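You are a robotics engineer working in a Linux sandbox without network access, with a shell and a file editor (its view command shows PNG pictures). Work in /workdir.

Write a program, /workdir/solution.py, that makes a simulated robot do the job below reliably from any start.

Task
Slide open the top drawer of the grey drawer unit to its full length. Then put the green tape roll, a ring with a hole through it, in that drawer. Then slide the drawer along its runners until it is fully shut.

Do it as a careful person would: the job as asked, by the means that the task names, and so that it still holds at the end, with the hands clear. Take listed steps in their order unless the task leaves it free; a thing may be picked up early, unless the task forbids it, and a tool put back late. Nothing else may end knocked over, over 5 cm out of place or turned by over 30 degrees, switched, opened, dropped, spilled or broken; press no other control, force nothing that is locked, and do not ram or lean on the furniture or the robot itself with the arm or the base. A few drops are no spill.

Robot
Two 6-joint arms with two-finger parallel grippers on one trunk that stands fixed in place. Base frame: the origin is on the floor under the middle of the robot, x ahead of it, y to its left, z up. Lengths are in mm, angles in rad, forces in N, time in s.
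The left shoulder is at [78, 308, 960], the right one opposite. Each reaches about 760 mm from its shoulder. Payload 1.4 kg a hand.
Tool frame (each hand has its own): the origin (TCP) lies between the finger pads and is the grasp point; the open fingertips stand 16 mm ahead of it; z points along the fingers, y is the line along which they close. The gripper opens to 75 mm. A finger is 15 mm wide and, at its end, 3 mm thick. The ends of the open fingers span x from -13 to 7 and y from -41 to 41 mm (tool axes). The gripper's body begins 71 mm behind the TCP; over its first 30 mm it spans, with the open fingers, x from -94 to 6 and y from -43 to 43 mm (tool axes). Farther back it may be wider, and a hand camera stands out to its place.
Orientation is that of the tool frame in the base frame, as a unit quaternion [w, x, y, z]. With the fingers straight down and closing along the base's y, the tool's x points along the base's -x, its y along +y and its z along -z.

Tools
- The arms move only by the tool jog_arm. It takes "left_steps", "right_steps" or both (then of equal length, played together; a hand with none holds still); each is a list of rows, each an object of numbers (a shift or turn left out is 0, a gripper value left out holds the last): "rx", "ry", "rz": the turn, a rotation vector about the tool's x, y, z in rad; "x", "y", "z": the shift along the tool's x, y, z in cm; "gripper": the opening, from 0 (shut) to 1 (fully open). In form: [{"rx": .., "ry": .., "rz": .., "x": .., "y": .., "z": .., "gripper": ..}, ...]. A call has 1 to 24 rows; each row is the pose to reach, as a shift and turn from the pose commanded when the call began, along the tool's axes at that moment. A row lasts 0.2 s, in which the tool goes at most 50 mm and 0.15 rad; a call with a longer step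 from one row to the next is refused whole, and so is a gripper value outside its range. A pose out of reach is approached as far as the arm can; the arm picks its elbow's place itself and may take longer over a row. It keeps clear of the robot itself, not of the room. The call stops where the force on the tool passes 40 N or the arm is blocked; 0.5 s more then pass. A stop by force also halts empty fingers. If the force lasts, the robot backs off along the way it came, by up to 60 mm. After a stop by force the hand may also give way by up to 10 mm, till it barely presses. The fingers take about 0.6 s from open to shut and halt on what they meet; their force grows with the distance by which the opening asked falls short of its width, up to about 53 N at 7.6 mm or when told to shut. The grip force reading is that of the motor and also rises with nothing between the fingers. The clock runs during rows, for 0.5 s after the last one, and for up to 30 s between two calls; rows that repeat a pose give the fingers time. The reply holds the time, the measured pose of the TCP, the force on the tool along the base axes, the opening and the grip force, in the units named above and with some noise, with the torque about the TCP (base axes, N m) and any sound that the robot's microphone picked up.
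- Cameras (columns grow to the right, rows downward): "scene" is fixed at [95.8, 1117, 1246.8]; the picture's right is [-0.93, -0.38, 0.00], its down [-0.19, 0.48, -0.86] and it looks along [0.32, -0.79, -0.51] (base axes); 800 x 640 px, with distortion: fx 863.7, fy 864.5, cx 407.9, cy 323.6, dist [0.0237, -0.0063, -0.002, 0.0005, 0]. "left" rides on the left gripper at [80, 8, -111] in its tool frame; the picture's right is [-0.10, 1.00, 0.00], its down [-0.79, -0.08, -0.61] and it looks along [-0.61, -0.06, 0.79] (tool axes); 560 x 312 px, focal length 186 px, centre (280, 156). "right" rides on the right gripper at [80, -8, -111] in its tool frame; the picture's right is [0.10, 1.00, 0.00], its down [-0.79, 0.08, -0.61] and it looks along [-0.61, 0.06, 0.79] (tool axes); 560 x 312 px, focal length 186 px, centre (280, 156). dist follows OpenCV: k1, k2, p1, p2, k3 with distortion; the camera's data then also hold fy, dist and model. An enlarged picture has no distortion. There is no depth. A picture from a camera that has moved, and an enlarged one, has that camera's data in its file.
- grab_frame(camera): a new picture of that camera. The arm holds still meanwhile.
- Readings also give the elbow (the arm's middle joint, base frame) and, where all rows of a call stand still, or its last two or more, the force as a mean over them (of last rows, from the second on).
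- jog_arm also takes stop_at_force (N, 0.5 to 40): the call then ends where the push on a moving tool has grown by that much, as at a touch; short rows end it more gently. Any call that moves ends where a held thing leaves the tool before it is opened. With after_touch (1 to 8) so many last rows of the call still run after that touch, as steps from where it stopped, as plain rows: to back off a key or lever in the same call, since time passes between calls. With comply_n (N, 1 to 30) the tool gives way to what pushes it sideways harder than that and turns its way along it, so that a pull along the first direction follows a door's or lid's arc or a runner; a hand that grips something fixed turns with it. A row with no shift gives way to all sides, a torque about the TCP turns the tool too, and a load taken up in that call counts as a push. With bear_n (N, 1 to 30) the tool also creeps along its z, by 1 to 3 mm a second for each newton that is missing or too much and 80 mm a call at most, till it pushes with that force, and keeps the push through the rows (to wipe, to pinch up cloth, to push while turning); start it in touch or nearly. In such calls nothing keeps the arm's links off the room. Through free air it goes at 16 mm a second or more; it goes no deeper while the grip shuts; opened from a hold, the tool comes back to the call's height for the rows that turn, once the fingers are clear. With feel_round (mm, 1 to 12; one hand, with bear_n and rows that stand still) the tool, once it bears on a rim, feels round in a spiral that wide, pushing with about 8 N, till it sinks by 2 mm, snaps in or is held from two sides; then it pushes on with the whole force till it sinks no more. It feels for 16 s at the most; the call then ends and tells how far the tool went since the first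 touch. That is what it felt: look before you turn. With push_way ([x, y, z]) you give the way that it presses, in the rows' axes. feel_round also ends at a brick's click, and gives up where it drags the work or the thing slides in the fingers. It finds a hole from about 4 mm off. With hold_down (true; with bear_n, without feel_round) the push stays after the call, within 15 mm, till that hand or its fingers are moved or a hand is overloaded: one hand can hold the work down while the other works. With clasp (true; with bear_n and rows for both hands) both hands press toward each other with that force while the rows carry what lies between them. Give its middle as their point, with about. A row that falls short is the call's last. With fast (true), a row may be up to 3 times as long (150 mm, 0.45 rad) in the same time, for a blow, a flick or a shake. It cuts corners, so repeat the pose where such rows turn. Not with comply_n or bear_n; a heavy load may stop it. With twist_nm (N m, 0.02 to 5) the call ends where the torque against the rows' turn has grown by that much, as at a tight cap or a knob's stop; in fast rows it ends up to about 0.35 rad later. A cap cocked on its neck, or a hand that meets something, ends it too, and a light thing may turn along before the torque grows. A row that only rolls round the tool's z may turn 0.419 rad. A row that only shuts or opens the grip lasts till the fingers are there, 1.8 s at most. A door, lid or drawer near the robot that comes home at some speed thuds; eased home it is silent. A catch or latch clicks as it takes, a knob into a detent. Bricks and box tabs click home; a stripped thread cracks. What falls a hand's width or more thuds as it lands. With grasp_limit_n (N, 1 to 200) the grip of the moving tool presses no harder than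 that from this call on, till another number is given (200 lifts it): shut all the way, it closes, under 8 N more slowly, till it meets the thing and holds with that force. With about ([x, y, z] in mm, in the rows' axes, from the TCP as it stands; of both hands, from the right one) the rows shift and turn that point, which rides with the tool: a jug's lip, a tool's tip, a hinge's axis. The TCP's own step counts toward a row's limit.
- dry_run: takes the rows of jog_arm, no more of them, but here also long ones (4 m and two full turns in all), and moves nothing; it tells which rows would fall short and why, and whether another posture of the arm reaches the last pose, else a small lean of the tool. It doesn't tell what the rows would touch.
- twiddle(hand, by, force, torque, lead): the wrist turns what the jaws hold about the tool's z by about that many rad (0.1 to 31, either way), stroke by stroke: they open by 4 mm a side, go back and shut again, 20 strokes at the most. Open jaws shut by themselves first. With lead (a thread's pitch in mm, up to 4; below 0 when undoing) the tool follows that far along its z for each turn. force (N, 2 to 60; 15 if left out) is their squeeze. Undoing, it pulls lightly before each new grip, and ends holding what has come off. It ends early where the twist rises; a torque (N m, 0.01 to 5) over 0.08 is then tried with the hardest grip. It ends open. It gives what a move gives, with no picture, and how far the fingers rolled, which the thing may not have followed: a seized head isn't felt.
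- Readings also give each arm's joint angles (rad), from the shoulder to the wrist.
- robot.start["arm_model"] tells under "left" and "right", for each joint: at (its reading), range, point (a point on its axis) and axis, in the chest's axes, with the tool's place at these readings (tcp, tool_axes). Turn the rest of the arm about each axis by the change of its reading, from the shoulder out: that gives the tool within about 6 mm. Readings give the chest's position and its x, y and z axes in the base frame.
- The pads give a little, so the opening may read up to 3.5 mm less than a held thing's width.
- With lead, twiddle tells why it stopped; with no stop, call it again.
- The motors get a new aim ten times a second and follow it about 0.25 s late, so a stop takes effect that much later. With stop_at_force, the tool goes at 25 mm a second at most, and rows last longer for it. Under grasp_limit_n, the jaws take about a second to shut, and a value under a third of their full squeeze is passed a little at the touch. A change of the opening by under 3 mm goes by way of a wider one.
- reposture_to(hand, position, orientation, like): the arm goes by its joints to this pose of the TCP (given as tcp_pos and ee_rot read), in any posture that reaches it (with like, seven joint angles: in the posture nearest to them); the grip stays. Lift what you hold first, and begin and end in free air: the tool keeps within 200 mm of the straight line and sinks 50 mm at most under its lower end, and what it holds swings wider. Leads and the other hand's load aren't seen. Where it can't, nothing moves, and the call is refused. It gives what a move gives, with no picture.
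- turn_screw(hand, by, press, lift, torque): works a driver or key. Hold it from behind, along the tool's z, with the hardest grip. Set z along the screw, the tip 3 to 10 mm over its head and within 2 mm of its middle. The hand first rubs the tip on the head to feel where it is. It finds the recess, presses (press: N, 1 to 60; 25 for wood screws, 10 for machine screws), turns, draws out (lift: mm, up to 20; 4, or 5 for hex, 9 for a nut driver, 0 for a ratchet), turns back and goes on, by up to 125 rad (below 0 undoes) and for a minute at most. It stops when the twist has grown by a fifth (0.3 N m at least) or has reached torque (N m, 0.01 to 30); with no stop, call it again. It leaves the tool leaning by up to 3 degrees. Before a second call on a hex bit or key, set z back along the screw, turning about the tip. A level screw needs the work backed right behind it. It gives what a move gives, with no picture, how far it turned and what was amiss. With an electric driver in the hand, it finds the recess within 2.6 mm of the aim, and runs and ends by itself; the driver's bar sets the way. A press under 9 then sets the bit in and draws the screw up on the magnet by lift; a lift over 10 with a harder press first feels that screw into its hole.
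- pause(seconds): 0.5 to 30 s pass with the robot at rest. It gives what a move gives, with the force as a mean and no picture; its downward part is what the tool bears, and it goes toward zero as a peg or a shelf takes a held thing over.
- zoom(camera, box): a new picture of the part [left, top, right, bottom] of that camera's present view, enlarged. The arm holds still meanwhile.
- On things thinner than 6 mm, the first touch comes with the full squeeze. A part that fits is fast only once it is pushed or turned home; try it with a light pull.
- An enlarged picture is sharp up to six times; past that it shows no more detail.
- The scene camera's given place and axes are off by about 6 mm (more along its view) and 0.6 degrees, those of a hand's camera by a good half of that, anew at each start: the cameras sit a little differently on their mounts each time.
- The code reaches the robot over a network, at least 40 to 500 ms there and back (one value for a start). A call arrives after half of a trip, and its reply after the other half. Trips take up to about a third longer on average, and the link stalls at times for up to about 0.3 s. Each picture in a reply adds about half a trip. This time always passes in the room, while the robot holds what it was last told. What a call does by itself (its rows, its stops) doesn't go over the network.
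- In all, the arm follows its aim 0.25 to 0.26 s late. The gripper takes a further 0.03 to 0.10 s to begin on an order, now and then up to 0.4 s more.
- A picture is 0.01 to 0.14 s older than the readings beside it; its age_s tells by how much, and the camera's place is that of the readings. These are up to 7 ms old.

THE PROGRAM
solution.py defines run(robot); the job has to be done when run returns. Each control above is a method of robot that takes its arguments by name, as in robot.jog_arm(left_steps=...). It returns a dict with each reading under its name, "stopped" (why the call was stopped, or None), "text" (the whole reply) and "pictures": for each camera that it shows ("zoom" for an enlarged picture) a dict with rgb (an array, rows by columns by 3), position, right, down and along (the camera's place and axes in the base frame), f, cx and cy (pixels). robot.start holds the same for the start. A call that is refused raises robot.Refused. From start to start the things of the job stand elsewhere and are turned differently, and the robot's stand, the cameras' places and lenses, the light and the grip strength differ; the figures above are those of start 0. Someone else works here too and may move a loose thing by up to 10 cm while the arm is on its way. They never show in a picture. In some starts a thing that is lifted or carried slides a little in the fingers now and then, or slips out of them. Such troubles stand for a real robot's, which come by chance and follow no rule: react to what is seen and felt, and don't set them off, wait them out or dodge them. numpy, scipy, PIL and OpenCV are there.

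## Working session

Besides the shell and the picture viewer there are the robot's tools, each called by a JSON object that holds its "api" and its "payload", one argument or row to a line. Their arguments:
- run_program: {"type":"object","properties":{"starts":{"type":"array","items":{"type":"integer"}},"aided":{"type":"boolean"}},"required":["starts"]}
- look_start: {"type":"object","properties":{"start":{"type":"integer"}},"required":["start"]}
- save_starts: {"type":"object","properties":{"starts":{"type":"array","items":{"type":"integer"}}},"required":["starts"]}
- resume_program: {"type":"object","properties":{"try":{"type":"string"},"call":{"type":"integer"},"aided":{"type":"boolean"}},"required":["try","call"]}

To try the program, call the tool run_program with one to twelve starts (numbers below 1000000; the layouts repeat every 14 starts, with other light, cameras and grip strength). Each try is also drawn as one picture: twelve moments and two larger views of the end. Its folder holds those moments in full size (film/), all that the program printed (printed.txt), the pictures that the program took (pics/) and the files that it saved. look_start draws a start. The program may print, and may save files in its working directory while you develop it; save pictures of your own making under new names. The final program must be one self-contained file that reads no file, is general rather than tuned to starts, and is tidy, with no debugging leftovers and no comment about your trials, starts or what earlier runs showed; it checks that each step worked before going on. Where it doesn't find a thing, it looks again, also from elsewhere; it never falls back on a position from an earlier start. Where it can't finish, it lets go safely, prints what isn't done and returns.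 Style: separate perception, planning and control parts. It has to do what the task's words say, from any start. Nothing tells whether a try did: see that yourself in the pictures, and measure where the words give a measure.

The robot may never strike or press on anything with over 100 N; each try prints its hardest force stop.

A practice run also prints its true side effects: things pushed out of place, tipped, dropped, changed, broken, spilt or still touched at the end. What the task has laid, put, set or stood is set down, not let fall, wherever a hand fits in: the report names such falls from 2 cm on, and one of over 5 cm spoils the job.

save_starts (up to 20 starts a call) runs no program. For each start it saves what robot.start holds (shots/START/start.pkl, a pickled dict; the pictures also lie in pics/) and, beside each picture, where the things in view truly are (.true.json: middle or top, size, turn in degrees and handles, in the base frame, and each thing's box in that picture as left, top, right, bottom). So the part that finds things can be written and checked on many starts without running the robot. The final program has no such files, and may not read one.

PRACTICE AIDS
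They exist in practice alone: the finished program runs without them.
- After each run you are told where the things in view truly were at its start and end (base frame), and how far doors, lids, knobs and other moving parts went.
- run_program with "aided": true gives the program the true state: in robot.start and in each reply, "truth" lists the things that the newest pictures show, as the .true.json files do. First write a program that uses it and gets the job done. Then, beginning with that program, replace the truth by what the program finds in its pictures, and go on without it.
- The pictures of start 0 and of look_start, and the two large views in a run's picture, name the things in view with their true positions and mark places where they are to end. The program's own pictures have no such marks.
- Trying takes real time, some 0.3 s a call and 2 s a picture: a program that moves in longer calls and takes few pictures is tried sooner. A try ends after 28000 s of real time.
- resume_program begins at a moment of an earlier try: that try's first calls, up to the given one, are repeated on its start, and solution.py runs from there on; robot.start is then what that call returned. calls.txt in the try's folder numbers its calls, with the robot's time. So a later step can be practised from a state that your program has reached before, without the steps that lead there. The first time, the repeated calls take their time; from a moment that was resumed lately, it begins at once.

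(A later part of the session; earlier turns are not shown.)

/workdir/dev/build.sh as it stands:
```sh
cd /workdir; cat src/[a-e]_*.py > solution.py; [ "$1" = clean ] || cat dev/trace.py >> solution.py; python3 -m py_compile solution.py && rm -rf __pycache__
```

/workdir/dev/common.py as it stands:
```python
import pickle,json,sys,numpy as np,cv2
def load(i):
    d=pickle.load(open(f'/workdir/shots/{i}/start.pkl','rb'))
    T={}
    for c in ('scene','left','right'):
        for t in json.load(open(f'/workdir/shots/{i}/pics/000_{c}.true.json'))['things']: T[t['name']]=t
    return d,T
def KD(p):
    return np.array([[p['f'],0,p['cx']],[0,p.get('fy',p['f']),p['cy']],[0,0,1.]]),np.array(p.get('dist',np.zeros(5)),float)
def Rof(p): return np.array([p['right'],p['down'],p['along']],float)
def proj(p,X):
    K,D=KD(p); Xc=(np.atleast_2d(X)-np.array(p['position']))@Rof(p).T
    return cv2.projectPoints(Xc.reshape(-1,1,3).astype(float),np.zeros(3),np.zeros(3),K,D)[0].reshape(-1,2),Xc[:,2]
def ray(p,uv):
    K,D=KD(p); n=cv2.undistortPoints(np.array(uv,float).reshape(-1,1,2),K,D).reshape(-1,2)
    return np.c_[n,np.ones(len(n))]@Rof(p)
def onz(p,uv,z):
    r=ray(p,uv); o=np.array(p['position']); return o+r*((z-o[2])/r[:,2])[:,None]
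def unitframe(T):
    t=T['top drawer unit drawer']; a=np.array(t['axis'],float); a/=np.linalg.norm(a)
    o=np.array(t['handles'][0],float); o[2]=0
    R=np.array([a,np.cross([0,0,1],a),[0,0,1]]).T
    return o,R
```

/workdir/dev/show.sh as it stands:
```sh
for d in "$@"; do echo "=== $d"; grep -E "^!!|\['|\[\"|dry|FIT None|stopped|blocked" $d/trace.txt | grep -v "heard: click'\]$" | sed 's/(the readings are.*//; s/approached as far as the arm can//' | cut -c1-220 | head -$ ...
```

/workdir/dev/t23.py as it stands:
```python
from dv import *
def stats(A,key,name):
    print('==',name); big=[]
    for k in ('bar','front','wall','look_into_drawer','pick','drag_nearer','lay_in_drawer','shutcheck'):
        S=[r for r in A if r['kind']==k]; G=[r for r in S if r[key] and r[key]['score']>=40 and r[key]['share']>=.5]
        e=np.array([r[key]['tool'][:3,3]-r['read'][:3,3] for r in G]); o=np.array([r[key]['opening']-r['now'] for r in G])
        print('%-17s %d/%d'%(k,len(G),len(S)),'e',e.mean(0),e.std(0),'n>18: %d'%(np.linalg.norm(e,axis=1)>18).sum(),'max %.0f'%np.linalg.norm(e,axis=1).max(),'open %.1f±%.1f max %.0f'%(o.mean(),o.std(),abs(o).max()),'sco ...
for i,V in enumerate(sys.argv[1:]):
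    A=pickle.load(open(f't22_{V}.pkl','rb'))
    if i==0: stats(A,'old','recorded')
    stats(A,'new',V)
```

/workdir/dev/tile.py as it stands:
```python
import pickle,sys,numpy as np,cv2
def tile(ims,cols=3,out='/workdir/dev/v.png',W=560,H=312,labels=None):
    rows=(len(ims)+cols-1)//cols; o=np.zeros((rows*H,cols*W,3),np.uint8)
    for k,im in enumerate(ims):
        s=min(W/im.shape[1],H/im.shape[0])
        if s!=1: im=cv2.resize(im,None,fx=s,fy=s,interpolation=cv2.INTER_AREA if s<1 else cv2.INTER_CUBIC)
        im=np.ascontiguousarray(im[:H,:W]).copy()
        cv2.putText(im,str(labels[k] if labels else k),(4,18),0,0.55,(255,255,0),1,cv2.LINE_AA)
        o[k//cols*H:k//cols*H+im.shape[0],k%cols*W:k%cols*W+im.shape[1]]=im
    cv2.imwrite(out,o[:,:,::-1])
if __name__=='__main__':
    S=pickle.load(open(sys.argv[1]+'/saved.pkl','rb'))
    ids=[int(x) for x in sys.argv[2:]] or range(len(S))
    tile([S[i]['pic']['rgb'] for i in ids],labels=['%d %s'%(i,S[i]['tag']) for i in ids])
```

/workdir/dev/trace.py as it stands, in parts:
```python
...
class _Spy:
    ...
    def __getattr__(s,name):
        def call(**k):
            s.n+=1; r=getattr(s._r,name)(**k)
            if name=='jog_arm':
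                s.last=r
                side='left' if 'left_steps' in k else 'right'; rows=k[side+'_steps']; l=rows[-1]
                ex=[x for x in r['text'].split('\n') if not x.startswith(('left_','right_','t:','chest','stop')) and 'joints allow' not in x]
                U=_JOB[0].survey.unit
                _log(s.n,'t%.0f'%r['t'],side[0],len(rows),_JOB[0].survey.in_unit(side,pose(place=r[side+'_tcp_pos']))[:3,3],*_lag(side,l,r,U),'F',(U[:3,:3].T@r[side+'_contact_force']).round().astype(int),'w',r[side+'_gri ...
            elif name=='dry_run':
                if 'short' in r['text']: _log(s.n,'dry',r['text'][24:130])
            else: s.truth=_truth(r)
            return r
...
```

```bash
cd /workdir/dev; python3 t22.py FS; python3 t23.py FS | tail -9; python3 - <<'E'
from dv import *
for a,b in zip(pickle.load(open('t22_F.pkl','rb')),pickle.load(open('t22_FS.pkl','rb'))):
    if not (a['ok'] and b['ok']): continue
    e=a['new']['tool'][:3,3]-a['read'][:3,3]; o=b['new']['tool'][:3,3]-a['read'][:3,3]
    if np.linalg.norm(e-o)>6: print(a['run'],a['n'],a['kind'],'merit',e,'%.0f %.2f %+.0f'%(a['new']['score'],a['new']['share'],a['new']['opening']-a['now']),'score',o,'%.0f %.2f %+.0f'%(b['new']['score'],b['new']['share'],b['new']['opening']-a['now']))
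E
```

```text
FS 55 850
== FS
bar               224/224 e [-0.3  2.7  1.8] [5.1 6.1 4.2] n>18: 8 max 23 open -0.3±2.0 max 8 score 111.8 share 0.747
front             158/158 e [-1.6  2.9 -1.4] [4.  5.3 2.9] n>18: 0 max 18 open -1.5±3.9 max 22 score 89.8 share 0.698
wall              104/104 e [-0.5  0.2  4.6] [3.7 3.5 4.5] n>18: 2 max 23 open 0.6±4.4 max 12 score 89.4 share 0.745
look_into_drawer  110/110 e [ 1.3 -0.   1.3] [2.9 4.6 1.7] n>18: 0 max 11 open 4.1±1.5 max 9 score 171.2 share 0.791
pick              58/58 e [1.8 1.7 4. ] [2.4 4.3 5.6] n>18: 3 max 21 open 0.2±1.3 max 7 score 93.7 share 0.783
drag_nearer       75/75 e [2.3 1.  3.9] [3.1 5.  5.3] n>18: 3 max 24 open 0.1±0.3 max 2 score 66.6 share 0.779
lay_in_drawer     47/47 e [ 2.9 -0.5  3.1] [5.3 5.3 4.2] n>18: 2 max 24 open -1.1±2.9 max 7 score 80.7 share 0.742
shutcheck         54/54 e [0.6 3.1 1. ] [2.5 5.  4.4] n>18: 0 max 12 open 0.4±0.8 max 2 score 120.3 share 0.734
019_start34 88 wall merit [-14.2  -5.8   0.4] 100 0.72 -2 score [ 1.  -9.7  8.7] 101 0.64 -6
019_start68 89 pick merit [11.2 12.4 15.6] 85 0.71 +0 score [3.2 0.3 6.2] 87 0.68 +0
023_start63 6 bar merit [3.2 7.4 1.1] 96 0.69 -0 score [-0.2 -9.1 -1.3] 98 0.65 -0
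023_start63 9 bar merit [4.3 7.6 1.5] 95 0.60 -0 score [4.5 1.  1.6] 92 0.59 -0
023_start86 21 front merit [-4.9  7.1 -3.4] 92 0.73 -4 score [ 1.1  3.4 -1.1] 92 0.72 +3
023_start86 42 wall merit [-6.9  2.7 -7.3] 64 0.69 +5 score [ 5.7  2.7 -0.1] 65 0.66 +5
027_start23 144 bar merit [-3.5  9.5 -0.2] 110 0.82 -0 score [-8.4  4.5 -0.8] 111 0.75 -5
029_start21 152 bar merit [-5.7 -0.2 -2.1] 102 0.77 -4 score [-0.1  8.5 -1. ] 103 0.76 -1
030_start26 20 front merit [-2.8 -5.8 -0.8] 95 0.67 -3 score [ 3.1 -2.3  5.3] 97 0.61 +22
031_start12 124 lay_in_drawer merit [ 2.5 -6.8  8.7] 73 0.72 +0 score [13.7 -6.9  8.1] 75 0.74 +0
031_start9 9 bar merit [0.4 3.9 0.6] 122 0.78 -0 score [-1.   9.1 -2.2] 123 0.77 +0
031_start9 124 wall merit [-2.6 13.9  2.1] 106 0.77 +0 score [-1.7  0.8  6.2] 110 0.71 +1
034_start2 41 wall merit [-6.5  2.8 -8.5] 61 0.67 -0 score [ 2.7  2.6 -4. ] 61 0.66 -0
034_start2 108 wall merit [-11.6   3.7   7.2] 58 0.71 -5 score [2.6 3.7 7.5] 58 0.70 -5
034_start216 91 wall merit [-15.4  -7.1   2.4] 88 0.71 -3 score [-1.2 -7.9  7.8] 90 0.63 -8
034_start216 106 bar merit [-15.8   3.4  -1.8] 79 0.61 -2 score [-12.6  -2.9  -0.9] 78 0.61 -0
034_start7 141 bar merit [-0.  13.6 -1.9] 129 0.74 -1 score [-6.7 15.3 -1.2] 129 0.70 -7
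036_start11 82 lay_in_drawer merit [-12.3 -17.   -4.9] 75 0.85 +0 score [  0.9 -19.4  -7.6] 78 0.80 +0
036_start2 39 wall merit [-3.8  2.2 -5.5] 64 0.69 +1 score [ 2.9  2.1 -4.3] 63 0.68 +1
036_start23 67 drag_nearer merit [ 2.3 -0.5 -0.4] 68 0.81 +0 score [ 0.3  6.1 -4.5] 68 0.80 +0
036_start7 65 drag_nearer merit [ 3.5 16.   4.7] 88 0.75 +1 score [3.1 9.1 4.2] 88 0.72 +1
037_start23 117 wall merit [-3.  14.1  1.9] 112 0.78 +0 score [-2.1  1.1  4.7] 115 0.73 +1
037_start37 78 drag_nearer merit [ 1.2  1.8 -2. ] 59 0.75 +0 score [ -0.4   8.9 -10.1] 59 0.73 +0
037_start37 107 lay_in_drawer merit [ 7.9  6.7 -2.1] 77 0.74 +0 score [-0.8  3.7 -0.3] 80 0.71 +0
039_start305 108 front merit [-5.  -3.1 -2.8] 72 0.73 +8 score [-9.1 -9.5 -1.2] 73 0.71 +4
039_start305 112 front merit [-9.7 -3.7 -3.6] 77 0.77 +4 score [-12.8  -9.8  -1.5] 81 0.78 +1
039_start308 99 front merit [16.   6.  -2.3] 81 0.72 +7 score [12.  12.5 -2.6] 84 0.72 +4
039_start308 116 bar merit [ 3.   5.5 -0.4] 78 0.61 -3 score [ 5.5 11.   0.4] 80 0.59 -1
```

```bash
cd /workdir; grep -n "\.error(" src/*.py; sed -i "s/in_unit(side,pose(place=r\[side+'_tcp_pos'\]))/in_unit(side,pose(Rotation.from_quat(np.roll(r[side+'_ee_rot'],-1)).as_matrix(),r[side+'_tcp_pos']))/" dev/trace.py; sh dev/build.sh; awk 'length>112{print FILENAME": "FNR": "length}' src/*.py
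```

```text
src/c_plan.py:50:        axes, shift = self.error(side, reading)
src/c_plan.py:55:        result[..., :3, :3] = self.error(side, result)[0].T @ result[..., :3, :3]
src/c_plan.py:56:        result[..., :3, 3] -= self.error(side, result)[1]
```

{"api": "run_program", "payload": {
  "starts": [305,216,58,308,45,63,68,65,33,36,41,39],
  "aided": true
}}

```text
start 305: the program ran to its end; ended at 305 s after 165 calls; force stops 0; side effects: none; picture: runs/042_start305/film.png
truly, at the start (base frame, mm): top drawer unit drawer middle [647.0, 435.0, 503.0], slid to 0.0 (shut 0.0, open 455.0); insulating tape middle [695.0, 386.0, 609.0], turned -132.0 degrees; pliers middle [158.0, 615.0, 758.0], turned 15.0 degrees; parts scale middle [-7.0, 467.0, 759.0], turned -45.0 degrees
truly, at the end (base frame, mm): top drawer unit drawer middle [647.0, 435.0, 503.0], slid to -0.0 (shut 0.0, open 455.0); insulating tape middle [822.0, 519.0, 500.0], turned -115.0 degrees; pliers middle [158.0, 615.0, 758.0], turned 15.0 degrees; parts scale middle [-7.0, 467.0, 759.0], turned -45.0 degrees
truly, parts that move: top drawer unit drawer slides from 0 (shut) to 455 (open) mm: 0 at the start, 0 to 455 on the way, -0 at the end; middle drawer unit drawer slides from 0 (shut) to 455 (open) mm: 0 at the start, 0 to 0 on the way, 0 at the end
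Done: find the drawer unit
Done: open the top drawer fully
Done: put the green tape roll in the drawer
Done: shut the drawer

start 216: the program ran to its end; ended at 243 s after 133 calls; force stops 0; side effects: none; picture: runs/042_start216/film.png
truly, at the start (base frame, mm): top drawer unit drawer middle [611.0, 470.0, 503.0], slid to 0.0 (shut 0.0, open 455.0); insulating tape middle [670.0, 414.0, 609.0], turned 161.0 degrees; parts scale middle [-42.0, 502.0, 759.0], turned -45.0 degrees
truly, at the end (base frame, mm): top drawer unit drawer middle [611.0, 470.0, 503.0], slid to 0.0 (shut 0.0, open 455.0); insulating tape middle [686.0, 605.0, 500.0], turned 162.0 degrees; parts scale middle [-42.0, 502.0, 759.0], turned -45.0 degrees
truly, parts that move: top drawer unit drawer slides from 0 (shut) to 455 (open) mm: 0 at the start, 0 to 434.5 on the way, 0 at the end; middle drawer unit drawer slides from 0 (shut) to 455 (open) mm: 0 at the start, 0 to 0 on the way, 0 at the end
Done: find the drawer unit
  the robot's column stops the drawer about 428 of 455 mm out
Done: open the top drawer fully
Done: put the green tape roll in the drawer
Done: shut the drawer

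start 58: the program ran to its end; ended at 212 s after 145 calls; force stops 0; side effects: none; picture: runs/042_start58/film.png
truly, at the start (base frame, mm): top drawer unit drawer middle [611.0, 400.0, 503.0], slid to 0.0 (shut 0.0, open 455.0); insulating tape middle [639.0, 550.0, 609.0], turned -12.0 degrees; pliers middle [123.0, 580.0, 758.0], turned 15.0 degrees; test key middle [232.0, 720.0, 769.0], slid to -0.0 (shut 0.0, open 2.0); parts scale middle [-43.0, 431.0, 759.0], turned -45.0 degrees; pencil middle [286.0, 746.0, 754.0], turned -37.0 degrees; cell tester middle [197.0, 728.0, 759.0], turned -45.0 degrees; tester contact middle [166.0, 736.0, 763.0], slid to -0.0 (shut 0.0, open 3.0); pen pot middle [374.0, 785.0, 799.0], turned -45.0 degrees
truly, at the end (base frame, mm): top drawer unit drawer middle [611.0, 399.0, 503.0], slid to 0.1 (shut 0.0, open 455.0); insulating tape middle [767.0, 444.0, 500.0], turned -14.0 degrees; pliers middle [123.0, 580.0, 758.0], turned 15.0 degrees; test key middle [232.0, 720.0, 769.0], slid to -0.0 (shut 0.0, open 2.0); parts scale middle [-43.0, 431.0, 759.0], turned -45.0 degrees; pencil middle [286.0, 746.0, 754.0], turned -37.0 degrees; cell tester middle [197.0, 728.0, 759.0], turned -45.0 degrees; tester contact middle [166.0, 736.0, 763.0], slid to -0.0 (shut 0.0, open 3.0); pen pot middle [374.0, 785.0, 799.0], turned -45.0 degrees
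truly, parts that move: top drawer unit drawer slides from 0 (shut) to 455 (open) mm: 0 at the start, 0 to 414.5 on the way, 0.1 at the end; test key slides from 0 (shut) to 2 (open) mm: -0 at the start, -0 to -0 on the way, -0 at the end; tester contact slides from 0 (shut) to 3 (open) mm: -0 at the start, -0 to -0 on the way, -0 at the end; middle drawer unit drawer slides from 0 (shut) to 455 (open) mm: 0 at the start, 0 to 0 on the way, 0 at the end
Done: find the drawer unit
  the robot's column stops the drawer about 409 of 455 mm out
Done: open the top drawer fully
Done: put the green tape roll in the drawer
Done: shut the drawer

start 308: the program ran to its end; ended at 244 s after 167 calls; force stops 0; side effects: none; picture: runs/042_start308/film.png
truly, at the start (base frame, mm): top drawer unit drawer middle [647.0, 435.0, 503.0], slid to 0.0 (shut 0.0, open 455.0); insulating tape middle [508.0, 539.0, 609.0], turned -120.0 degrees; pliers middle [158.0, 615.0, 758.0], turned 15.0 degrees; parts scale middle [-7.0, 467.0, 759.0], turned -45.0 degrees; test key middle [267.0, 755.0, 769.0], slid to -0.0 (shut 0.0, open 2.0); cell tester middle [233.0, 763.0, 759.0], turned -45.0 degrees; pencil middle [322.0, 781.0, 754.0], turned -37.0 degrees; pen pot middle [410.0, 820.0, 799.0], turned -45.0 degrees; small cube middle [-7.0, 707.0, 770.0], turned -59.0 degrees
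truly, at the end (base frame, mm): top drawer unit drawer middle [647.0, 435.0, 503.0], slid to 0.0 (shut 0.0, open 455.0); insulating tape middle [680.0, 599.0, 500.0], turned -119.0 degrees; pliers middle [158.0, 615.0, 758.0], turned 15.0 degrees; parts scale middle [-7.0, 467.0, 759.0], turned -45.0 degrees; test key middle [267.0, 755.0, 769.0], slid to -0.0 (shut 0.0, open 2.0); cell tester middle [233.0, 763.0, 759.0], turned -45.0 degrees; pencil middle [322.0, 781.0, 754.0], turned -37.0 degrees; pen pot middle [410.0, 820.0, 799.0], turned -45.0 degrees; small cube middle [-7.0, 707.0, 770.0], turned -59.0 degrees
truly, parts that move: top drawer unit drawer slides from 0 (shut) to 455 (open) mm: 0 at the start, 0 to 455 on the way, 0 at the end; test key slides from 0 (shut) to 2 (open) mm: -0 at the start, -0 to -0 on the way, -0 at the end; middle drawer unit drawer slides from 0 (shut) to 455 (open) mm: 0 at the start, 0 to 0 on the way, 0 at the end
Done: find the drawer unit
Done: open the top drawer fully
  the roll is not where it was seen
  the roll is not where it was seen
Done: put the green tape roll in the drawer
Done: shut the drawer

start 45: the program ran to its end; ended at 203 s after 133 calls; force stops 0; side effects: none; picture: runs/042_start45/film.png
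truly, at the start (base frame, mm): top drawer unit drawer middle [611.0, 470.0, 503.0], slid to 0.0 (shut 0.0, open 455.0); insulating tape middle [463.0, 450.0, 609.0], turned -106.0 degrees; pliers middle [123.0, 650.0, 758.0], turned 15.0 degrees; parts scale middle [-42.0, 502.0, 759.0], turned -45.0 degrees; pencil middle [286.0, 817.0, 754.0], turned -37.0 degrees; pen pot middle [375.0, 856.0, 799.0], turned -45.0 degrees
truly, at the end (base frame, mm): top drawer unit drawer middle [611.0, 470.0, 503.0], slid to 0.0 (shut 0.0, open 455.0); insulating tape middle [731.0, 516.0, 500.0], turned -103.0 degrees; pliers middle [123.0, 650.0, 758.0], turned 15.0 degrees; parts scale middle [-42.0, 502.0, 759.0], turned -45.0 degrees; pencil middle [286.0, 817.0, 754.0], turned -37.0 degrees
truly, parts that move: top drawer unit drawer slides from 0 (shut) to 455 (open) mm: 0 at the start, 0 to 434.5 on the way, 0 at the end; middle drawer unit drawer slides from 0 (shut) to 455 (open) mm: 0 at the start, 0 to 0 on the way, 0 at the end
Done: find the drawer unit
  the robot's column stops the drawer about 437 of 455 mm out
Done: open the top drawer fully
  the roll is not where it was seen
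Done: put the green tape roll in the drawer
Done: shut the drawer

start 63: the program ran to its end; ended at 230 s after 146 calls; force stops 0; side effects: none; picture: runs/042_start63/film.png
truly, at the start (base frame, mm): top drawer unit drawer middle [765.0, -50.0, 503.0], slid to 0.0 (shut 0.0, open 455.0); insulating tape middle [707.0, -76.0, 609.0], turned -124.0 degrees; parts scale middle [325.0, 435.0, 759.0], turned -90.0 degrees; pliers middle [547.0, 423.0, 758.0], turned -30.0 degrees
truly, at the end (base frame, mm): top drawer unit drawer middle [765.0, -50.0, 503.0], slid to -0.0 (shut 0.0, open 455.0); parts scale middle [325.0, 435.0, 759.0], turned -90.0 degrees; pliers middle [547.0, 423.0, 758.0], turned -30.0 degrees
truly, parts that move: top drawer unit drawer slides from 0 (shut) to 455 (open) mm: 0 at the start, 0 to 433 on the way, -0 at the end; middle drawer unit drawer slides from 0 (shut) to 455 (open) mm: 0 at the start, 0 to 0 on the way, 0 at the end
Done: find the drawer unit
  the robot's column stops the drawer about 435 of 455 mm out
Done: open the top drawer fully
  the roll is not where it was seen
Done: put the green tape roll in the drawer
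Done: shut the drawer

start 68: the program ran to its end; ended at 272 s after 166 calls; force stops 0; side effects: none; picture: runs/042_start68/film.png
truly, at the start (base frame, mm): top drawer unit drawer middle [815.0, -100.0, 503.0], slid to 0.0 (shut 0.0, open 455.0); insulating tape middle [708.0, -76.0, 609.0], turned 62.0 degrees; parts scale tare button middle [289.0, 330.0, 769.0], slid to -0.0 (shut 0.0, open 2.0); parts scale middle [375.0, 385.0, 759.0], turned -90.0 degrees; pliers middle [597.0, 373.0, 758.0], turned -30.0 degrees
truly, at the end (base frame, mm): top drawer unit drawer middle [815.0, -100.0, 503.0], slid to 0.0 (shut 0.0, open 455.0); parts scale tare button middle [289.0, 330.0, 769.0], slid to -0.0 (shut 0.0, open 2.0); parts scale middle [375.0, 385.0, 759.0], turned -90.0 degrees; pliers middle [597.0, 373.0, 758.0], turned -30.0 degrees
truly, parts that move: top drawer unit drawer slides from 0 (shut) to 455 (open) mm: 0 at the start, 0 to 455 on the way, 0 at the end; parts scale tare button slides from 0 (shut) to 2 (open) mm: -0 at the start, -0 to -0 on the way, -0 at the end; middle drawer unit drawer slides from 0 (shut) to 455 (open) mm: 0 at the start, 0 to 0 on the way, 0 at the end
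Done: find the drawer unit
Done: open the top drawer fully
Done: put the green tape roll in the drawer
Done: shut the drawer

start 65: the program ran to its end; ended at 347 s after 180 calls; force stops 0; side effects: none; picture: runs/042_start65/film.png
truly, at the start (base frame, mm): top drawer unit drawer middle [815.0, -100.0, 503.0], slid to 0.0 (shut 0.0, open 455.0); insulating tape middle [702.0, -43.0, 609.0], turned -52.0 degrees; parts scale tare button middle [289.0, 330.0, 769.0], slid to -0.0 (shut 0.0, open 2.0); parts scale middle [375.0, 385.0, 759.0], turned -90.0 degrees; pliers middle [597.0, 373.0, 758.0], turned -30.0 degrees
truly, at the end (base frame, mm): top drawer unit drawer middle [815.0, -100.0, 503.0], slid to 0.2 (shut 0.0, open 455.0); insulating tape middle [1022.0, -155.0, 500.0], turned -67.0 degrees; parts scale tare button middle [289.0, 330.0, 769.0], slid to -0.0 (shut 0.0, open 2.0); parts scale middle [375.0, 385.0, 759.0], turned -90.0 degrees; pliers middle [597.0, 373.0, 758.0], turned -30.0 degrees
truly, parts that move: top drawer unit drawer slides from 0 (shut) to 455 (open) mm: 0 at the start, 0 to 455 on the way, 0.2 at the end; parts scale tare button slides from 0 (shut) to 2 (open) mm: -0 at the start, -0 to -0 on the way, -0 at the end; middle drawer unit drawer slides from 0 (shut) to 455 (open) mm: 0 at the start, 0 to 0 on the way, 0 at the end
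Done: find the drawer unit
  the right arm did not reach its goal
Done: open the top drawer fully
Done: put the green tape roll in the drawer
Done: shut the drawer

start 33: the program ran to its end; ended at 219 s after 146 calls; force stops 0; side effects: none; picture: runs/042_start33/film.png
truly, at the start (base frame, mm): top drawer unit drawer middle [647.0, 435.0, 503.0], slid to 0.0 (shut 0.0, open 455.0); insulating tape middle [575.0, 506.0, 609.0], turned 61.0 degrees; pliers middle [158.0, 615.0, 758.0], turned 15.0 degrees; parts scale middle [-7.0, 467.0, 759.0], turned -45.0 degrees; cell tester middle [233.0, 763.0, 759.0], turned -45.0 degrees; pencil middle [322.0, 781.0, 754.0], turned -37.0 degrees
truly, at the end (base frame, mm): top drawer unit drawer middle [647.0, 435.0, 503.0], slid to 0.0 (shut 0.0, open 455.0); insulating tape middle [710.0, 579.0, 500.0], turned 60.0 degrees; pliers middle [158.0, 615.0, 758.0], turned 15.0 degrees; parts scale middle [-7.0, 467.0, 759.0], turned -45.0 degrees; cell tester middle [233.0, 763.0, 759.0], turned -45.0 degrees; pencil middle [322.0, 781.0, 754.0], turned -37.0 degrees; pen pot middle [410.0, 820.0, 799.0], turned -45.0 degrees
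truly, parts that move: top drawer unit drawer slides from 0 (shut) to 455 (open) mm: 0 at the start, 0 to 455 on the way, 0 at the end; middle drawer unit drawer slides from 0 (shut) to 455 (open) mm: 0 at the start, 0 to 0 on the way, 0 at the end
Done: find the drawer unit
Done: open the top drawer fully
Done: put the green tape roll in the drawer
Done: shut the drawer

start 36: the program ran to its end; ended at 253 s after 147 calls; force stops 0; side effects: none; picture: runs/042_start36/film.png
truly, at the start (base frame, mm): top drawer unit drawer middle [647.0, 435.0, 503.0], slid to 0.0 (shut 0.0, open 455.0); insulating tape middle [531.0, 535.0, 609.0], turned 87.0 degrees; pliers middle [158.0, 615.0, 758.0], turned 15.0 degrees; parts scale middle [-7.0, 467.0, 759.0], turned -45.0 degrees; test key middle [267.0, 755.0, 769.0], slid to -0.0 (shut 0.0, open 2.0); cell tester middle [233.0, 763.0, 759.0], turned -45.0 degrees; pencil middle [322.0, 781.0, 754.0], turned -37.0 degrees; pen pot middle [410.0, 820.0, 799.0], turned -45.0 degrees; small cube middle [64.0, 750.0, 770.0], turned -42.0 degrees
truly, at the end (base frame, mm): top drawer unit drawer middle [647.0, 435.0, 503.0], slid to 0.0 (shut 0.0, open 455.0); insulating tape middle [791.0, 506.0, 500.0], turned 87.0 degrees; pliers middle [158.0, 615.0, 758.0], turned 15.0 degrees; parts scale middle [-7.0, 467.0, 759.0], turned -45.0 degrees; test key middle [267.0, 755.0, 769.0], slid to -0.0 (shut 0.0, open 2.0); cell tester middle [233.0, 763.0, 759.0], turned -45.0 degrees; pencil middle [322.0, 781.0, 754.0], turned -37.0 degrees; pen pot middle [410.0, 820.0, 799.0], turned -45.0 degrees; small cube middle [64.0, 750.0, 770.0], turned -42.0 degrees
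truly, parts that move: top drawer unit drawer slides from 0 (shut) to 455 (open) mm: 0 at the start, 0 to 455 on the way, 0 at the end; test key slides from 0 (shut) to 2 (open) mm: -0 at the start, -0 to -0 on the way, -0 at the end; middle drawer unit drawer slides from 0 (shut) to 455 (open) mm: 0 at the start, 0 to 0 on the way, 0 at the end
Done: find the drawer unit
Done: open the top drawer fully
Done: put the green tape roll in the drawer
Done: shut the drawer

start 41: the program ran to its end; ended at 230 s after 143 calls; force stops 0; side effects: none; picture: runs/042_start41/film.png
truly, at the start (base frame, mm): top drawer unit drawer middle [647.0, 435.0, 503.0], slid to 0.0 (shut 0.0, open 455.0); insulating tape middle [663.0, 432.0, 609.0], turned 146.0 degrees; pliers middle [158.0, 615.0, 758.0], turned 15.0 degrees; parts scale middle [-7.0, 467.0, 759.0], turned -45.0 degrees
truly, at the end (base frame, mm): top drawer unit drawer middle [647.0, 435.0, 503.0], slid to 0.0 (shut 0.0, open 455.0); insulating tape middle [759.0, 591.0, 500.0], turned 145.0 degrees; pliers middle [158.0, 615.0, 758.0], turned 15.0 degrees; parts scale middle [-7.0, 467.0, 759.0], turned -45.0 degrees
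truly, parts that move: top drawer unit drawer slides from 0 (shut) to 455 (open) mm: 0 at the start, 0 to 455 on the way, 0 at the end; middle drawer unit drawer slides from 0 (shut) to 455 (open) mm: 0 at the start, 0 to 0 on the way, 0 at the end
Done: find the drawer unit
Done: open the top drawer fully
Done: put the green tape roll in the drawer
Done: shut the drawer

start 39: the program ran to its end; ended at 219 s after 140 calls; force stops 0; side effects: none; picture: runs/042_start39/film.png
truly, at the start (base frame, mm): top drawer unit drawer middle [647.0, 435.0, 503.0], slid to 0.0 (shut 0.0, open 455.0); insulating tape middle [695.0, 385.0, 609.0], turned -132.0 degrees; pliers middle [158.0, 615.0, 758.0], turned 15.0 degrees; parts scale middle [-7.0, 467.0, 759.0], turned -45.0 degrees
truly, at the end (base frame, mm): top drawer unit drawer middle [647.0, 435.0, 503.0], slid to 0.0 (shut 0.0, open 455.0); insulating tape middle [822.0, 517.0, 500.0], turned -116.0 degrees; pliers middle [158.0, 615.0, 758.0], turned 15.0 degrees; parts scale middle [-7.0, 467.0, 759.0], turned -45.0 degrees
truly, parts that move: top drawer unit drawer slides from 0 (shut) to 455 (open) mm: 0 at the start, 0 to 455 on the way, 0 at the end; middle drawer unit drawer slides from 0 (shut) to 455 (open) mm: 0 at the start, 0 to 0 on the way, 0 at the end
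Done: find the drawer unit
Done: open the top drawer fully
Done: put the green tape roll in the drawer
Done: shut the drawer
```

```bash
cd /workdir; sh dev/show.sh runs/042_* | head -150
```

```text
=== runs/042_start216
6:107/0.72(+0) 9:119/0.70(+0) 20:84/0.74(-2) 23:81/0.70(-3) 40:85/0.69(+9) 58:155/0.73(+5) 62:161/0.78(+7) 66:29/0.70(-7) 88:83/0.78(-7) 97:93/0.70(-4) 109:83/0.69(-9) 113:83/0.70(-4) 130:100/0.65(+0) 
=== runs/042_start305
6:101/0.71(+0) 9:114/0.70(+0) 22:82/0.74(+9) 25:87/0.75(+10) 41:82/0.73(+17) 58:84/0.73(+0) 73:170/0.77(+2) 76:181/0.83(+6) 80:35/0.83(+0) 95:73/0.82(+0) 105:69/0.73(+0) 121:84/0.69(+4) 125:78/0.77(+5) 142:103/0.73(+1) 146:111/0.74(-2) 163:111/0.69(+0) 
=== runs/042_start308
!! pick the roll is not where it was seen
!! pick the roll is not where it was seen
6:104/0.69(-0) 9:102/0.62(+0) 21:97/0.75(-2) 24:91/0.68(-3) 43:74/0.69(-8) 61:160/0.76(+4) 65:178/0.80(+7) 72:66/0.66(+1) 79:17/0.58(+1) 91:68/0.80(+1) 106:79/0.69(+1) 114:66/0.67(+0) 128:86/0.77(+6) 131:90/0.70(+9) 145:79/0.62(-3) 149:111/0.73(+1) 165:100/0.62(+2) 
=== runs/042_start33
6:110/0.74(+0) 9:105/0.64(+0) 21:82/0.79(+4) 26:86/0.72(+4) 44:78/0.71(+14) 60:175/0.78(+2) 64:181/0.83(+5) 69:25/0.70(+0) 82:93/0.79(+0) 90:61/0.67(+0) 103:94/0.76(-0) 107:86/0.72(+0) 121:97/0.69(+2) 125:122/0.78(+2) 144:100/0.63(+1) 
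=== runs/042_start36
6:117/0.80(+0) 9:121/0.71(+0) 21:84/0.69(-6) 26:87/0.71(-10) 45:84/0.73(-6) 61:171/0.76(+2) 64:186/0.84(+5) 70:23/0.73(+0) 86:81/0.76(+0) 94:70/0.67(+0) 108:79/0.74(+6) 111:79/0.73(+6) 124:92/0.69(+2) 128:115/0.74(+3) 145:110/0.69(+0) 
=== runs/042_start39
6:117/0.80(+0) 9:113/0.69(+0) 22:91/0.76(+6) 25:89/0.78(+6) 37:84/0.79(+14) 56:175/0.79(+2) 59:172/0.81(+6) 63:35/0.85(+0) 78:73/0.84(+0) 88:67/0.66(+0) 101:84/0.73(+4) 105:76/0.72(+4) 118:103/0.73(+1) 122:113/0.73(+4) 138:108/0.67(+0) 
=== runs/042_start41
6:113/0.73(+0) 9:126/0.73(+0) 21:85/0.79(+3) 24:87/0.75(+3) 40:85/0.73(+5) 56:170/0.76(+1) 60:179/0.82(+6) 65:35/0.81(+0) 80:83/0.76(+0) 89:67/0.67(+0) 103:89/0.73(+7) 106:83/0.78(+8) 120:86/0.66(+1) 124:113/0.75(+3) 141:111/0.70(+0) 
=== runs/042_start45
!! pick the roll is not where it was seen
6:102/0.65(+0) 9:104/0.65(-0) 20:84/0.72(-4) 23:88/0.70(-4) 38:65/0.68(-7) 53:149/0.73(+3) 56:163/0.79(+8) 60:80/0.82(+2) 68:111/0.83(+2) 87:60/0.79(+2) 96:110/0.77(+3) 111:92/0.70(-0) 115:82/0.67(+1) 131:105/0.67(-0) 
=== runs/042_start58
6:119/0.79(+0) 9:114/0.70(+0) 21:102/0.76(+3) 24:101/0.77(+3) 40:73/0.71(+6) 58:155/0.73(+4) 61:167/0.81(+6) 66:30/0.79(-5) 85:86/0.81(-5) 94:56/0.64(-5) 107:89/0.73(-3) 110:91/0.73(-1) 123:101/0.71(+1) 127:125/0.79(+2) 143:106/0.65(+0) 
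=== runs/042_start63
!! drag_nearer the roll is not where it was seen
6:101/0.68(+0) 9:101/0.62(-0) 21:75/0.61(+1) 24:78/0.61(+1) 37:88/0.74(+4) 56:156/0.68(+4) 60:165/0.76(+4) 65:84/0.76(+2) 72:65/0.79(+2) 85:76/0.66(+2) 95:102/0.73(+3) 109:107/0.63(+1) 112:114/0.66(+1) 126:96/0.66(-6) 129:135/0.70(+2) 144:109/0.66(-1) 
=== runs/042_start65
!! take_hold the right arm did not reach its goal
!! stroke the right arm did not reach its goal
6:102/0.73(-0) 10:118/0.73(+0) 22:130/0.81(+0) 22:127/0.81(+0) 22:117/0.68(+50) 22:97/0.66(+68) 22:77/0.55(+119) 22:68/0.53(+137) 22:71/0.45(+216) 22:75/0.43(+295) 22:81/0.45(+294) 22:81/0.43(+301) 22:78/0.40(+351) 22:77/0.40(+353) 22:72/0.36(+389) 22:76/0.35(+448) 25:113/0.76(+0) 28:123/0.75(+0) 41:94/0.66(-6) 44:90/0.60(-7) 56:84/0.74(+0) 77:174/0.78(+2) 81:182/0.83(+5) 86:65/0.80(+0) 105:114/0.74(+0) 118:76/0.68(+0) 126:105/0.74(+1) 141:97/0.79(-3) 144:92/0.76(-3) 158:134/0.77(+1) 162:157/0.83(+5) 178:139/0.82(-1) 
=== runs/042_start68
6:100/0.75(-0) 10:134/0.81(+0) 21:83/0.68(-1) 24:84/0.69(-4) 38:83/0.79(+2) 59:151/0.74(+3) 62:180/0.85(+5) 67:70/0.78(+0) 85:109/0.78(+0) 100:81/0.69(+0) 109:111/0.81(+1) 123:98/0.83(-4) 126:109/0.84(+1) 141:146/0.80(+2) 145:89/0.76(-1) 149:154/0.80(+1) 163:141/0.82(+0) 
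```

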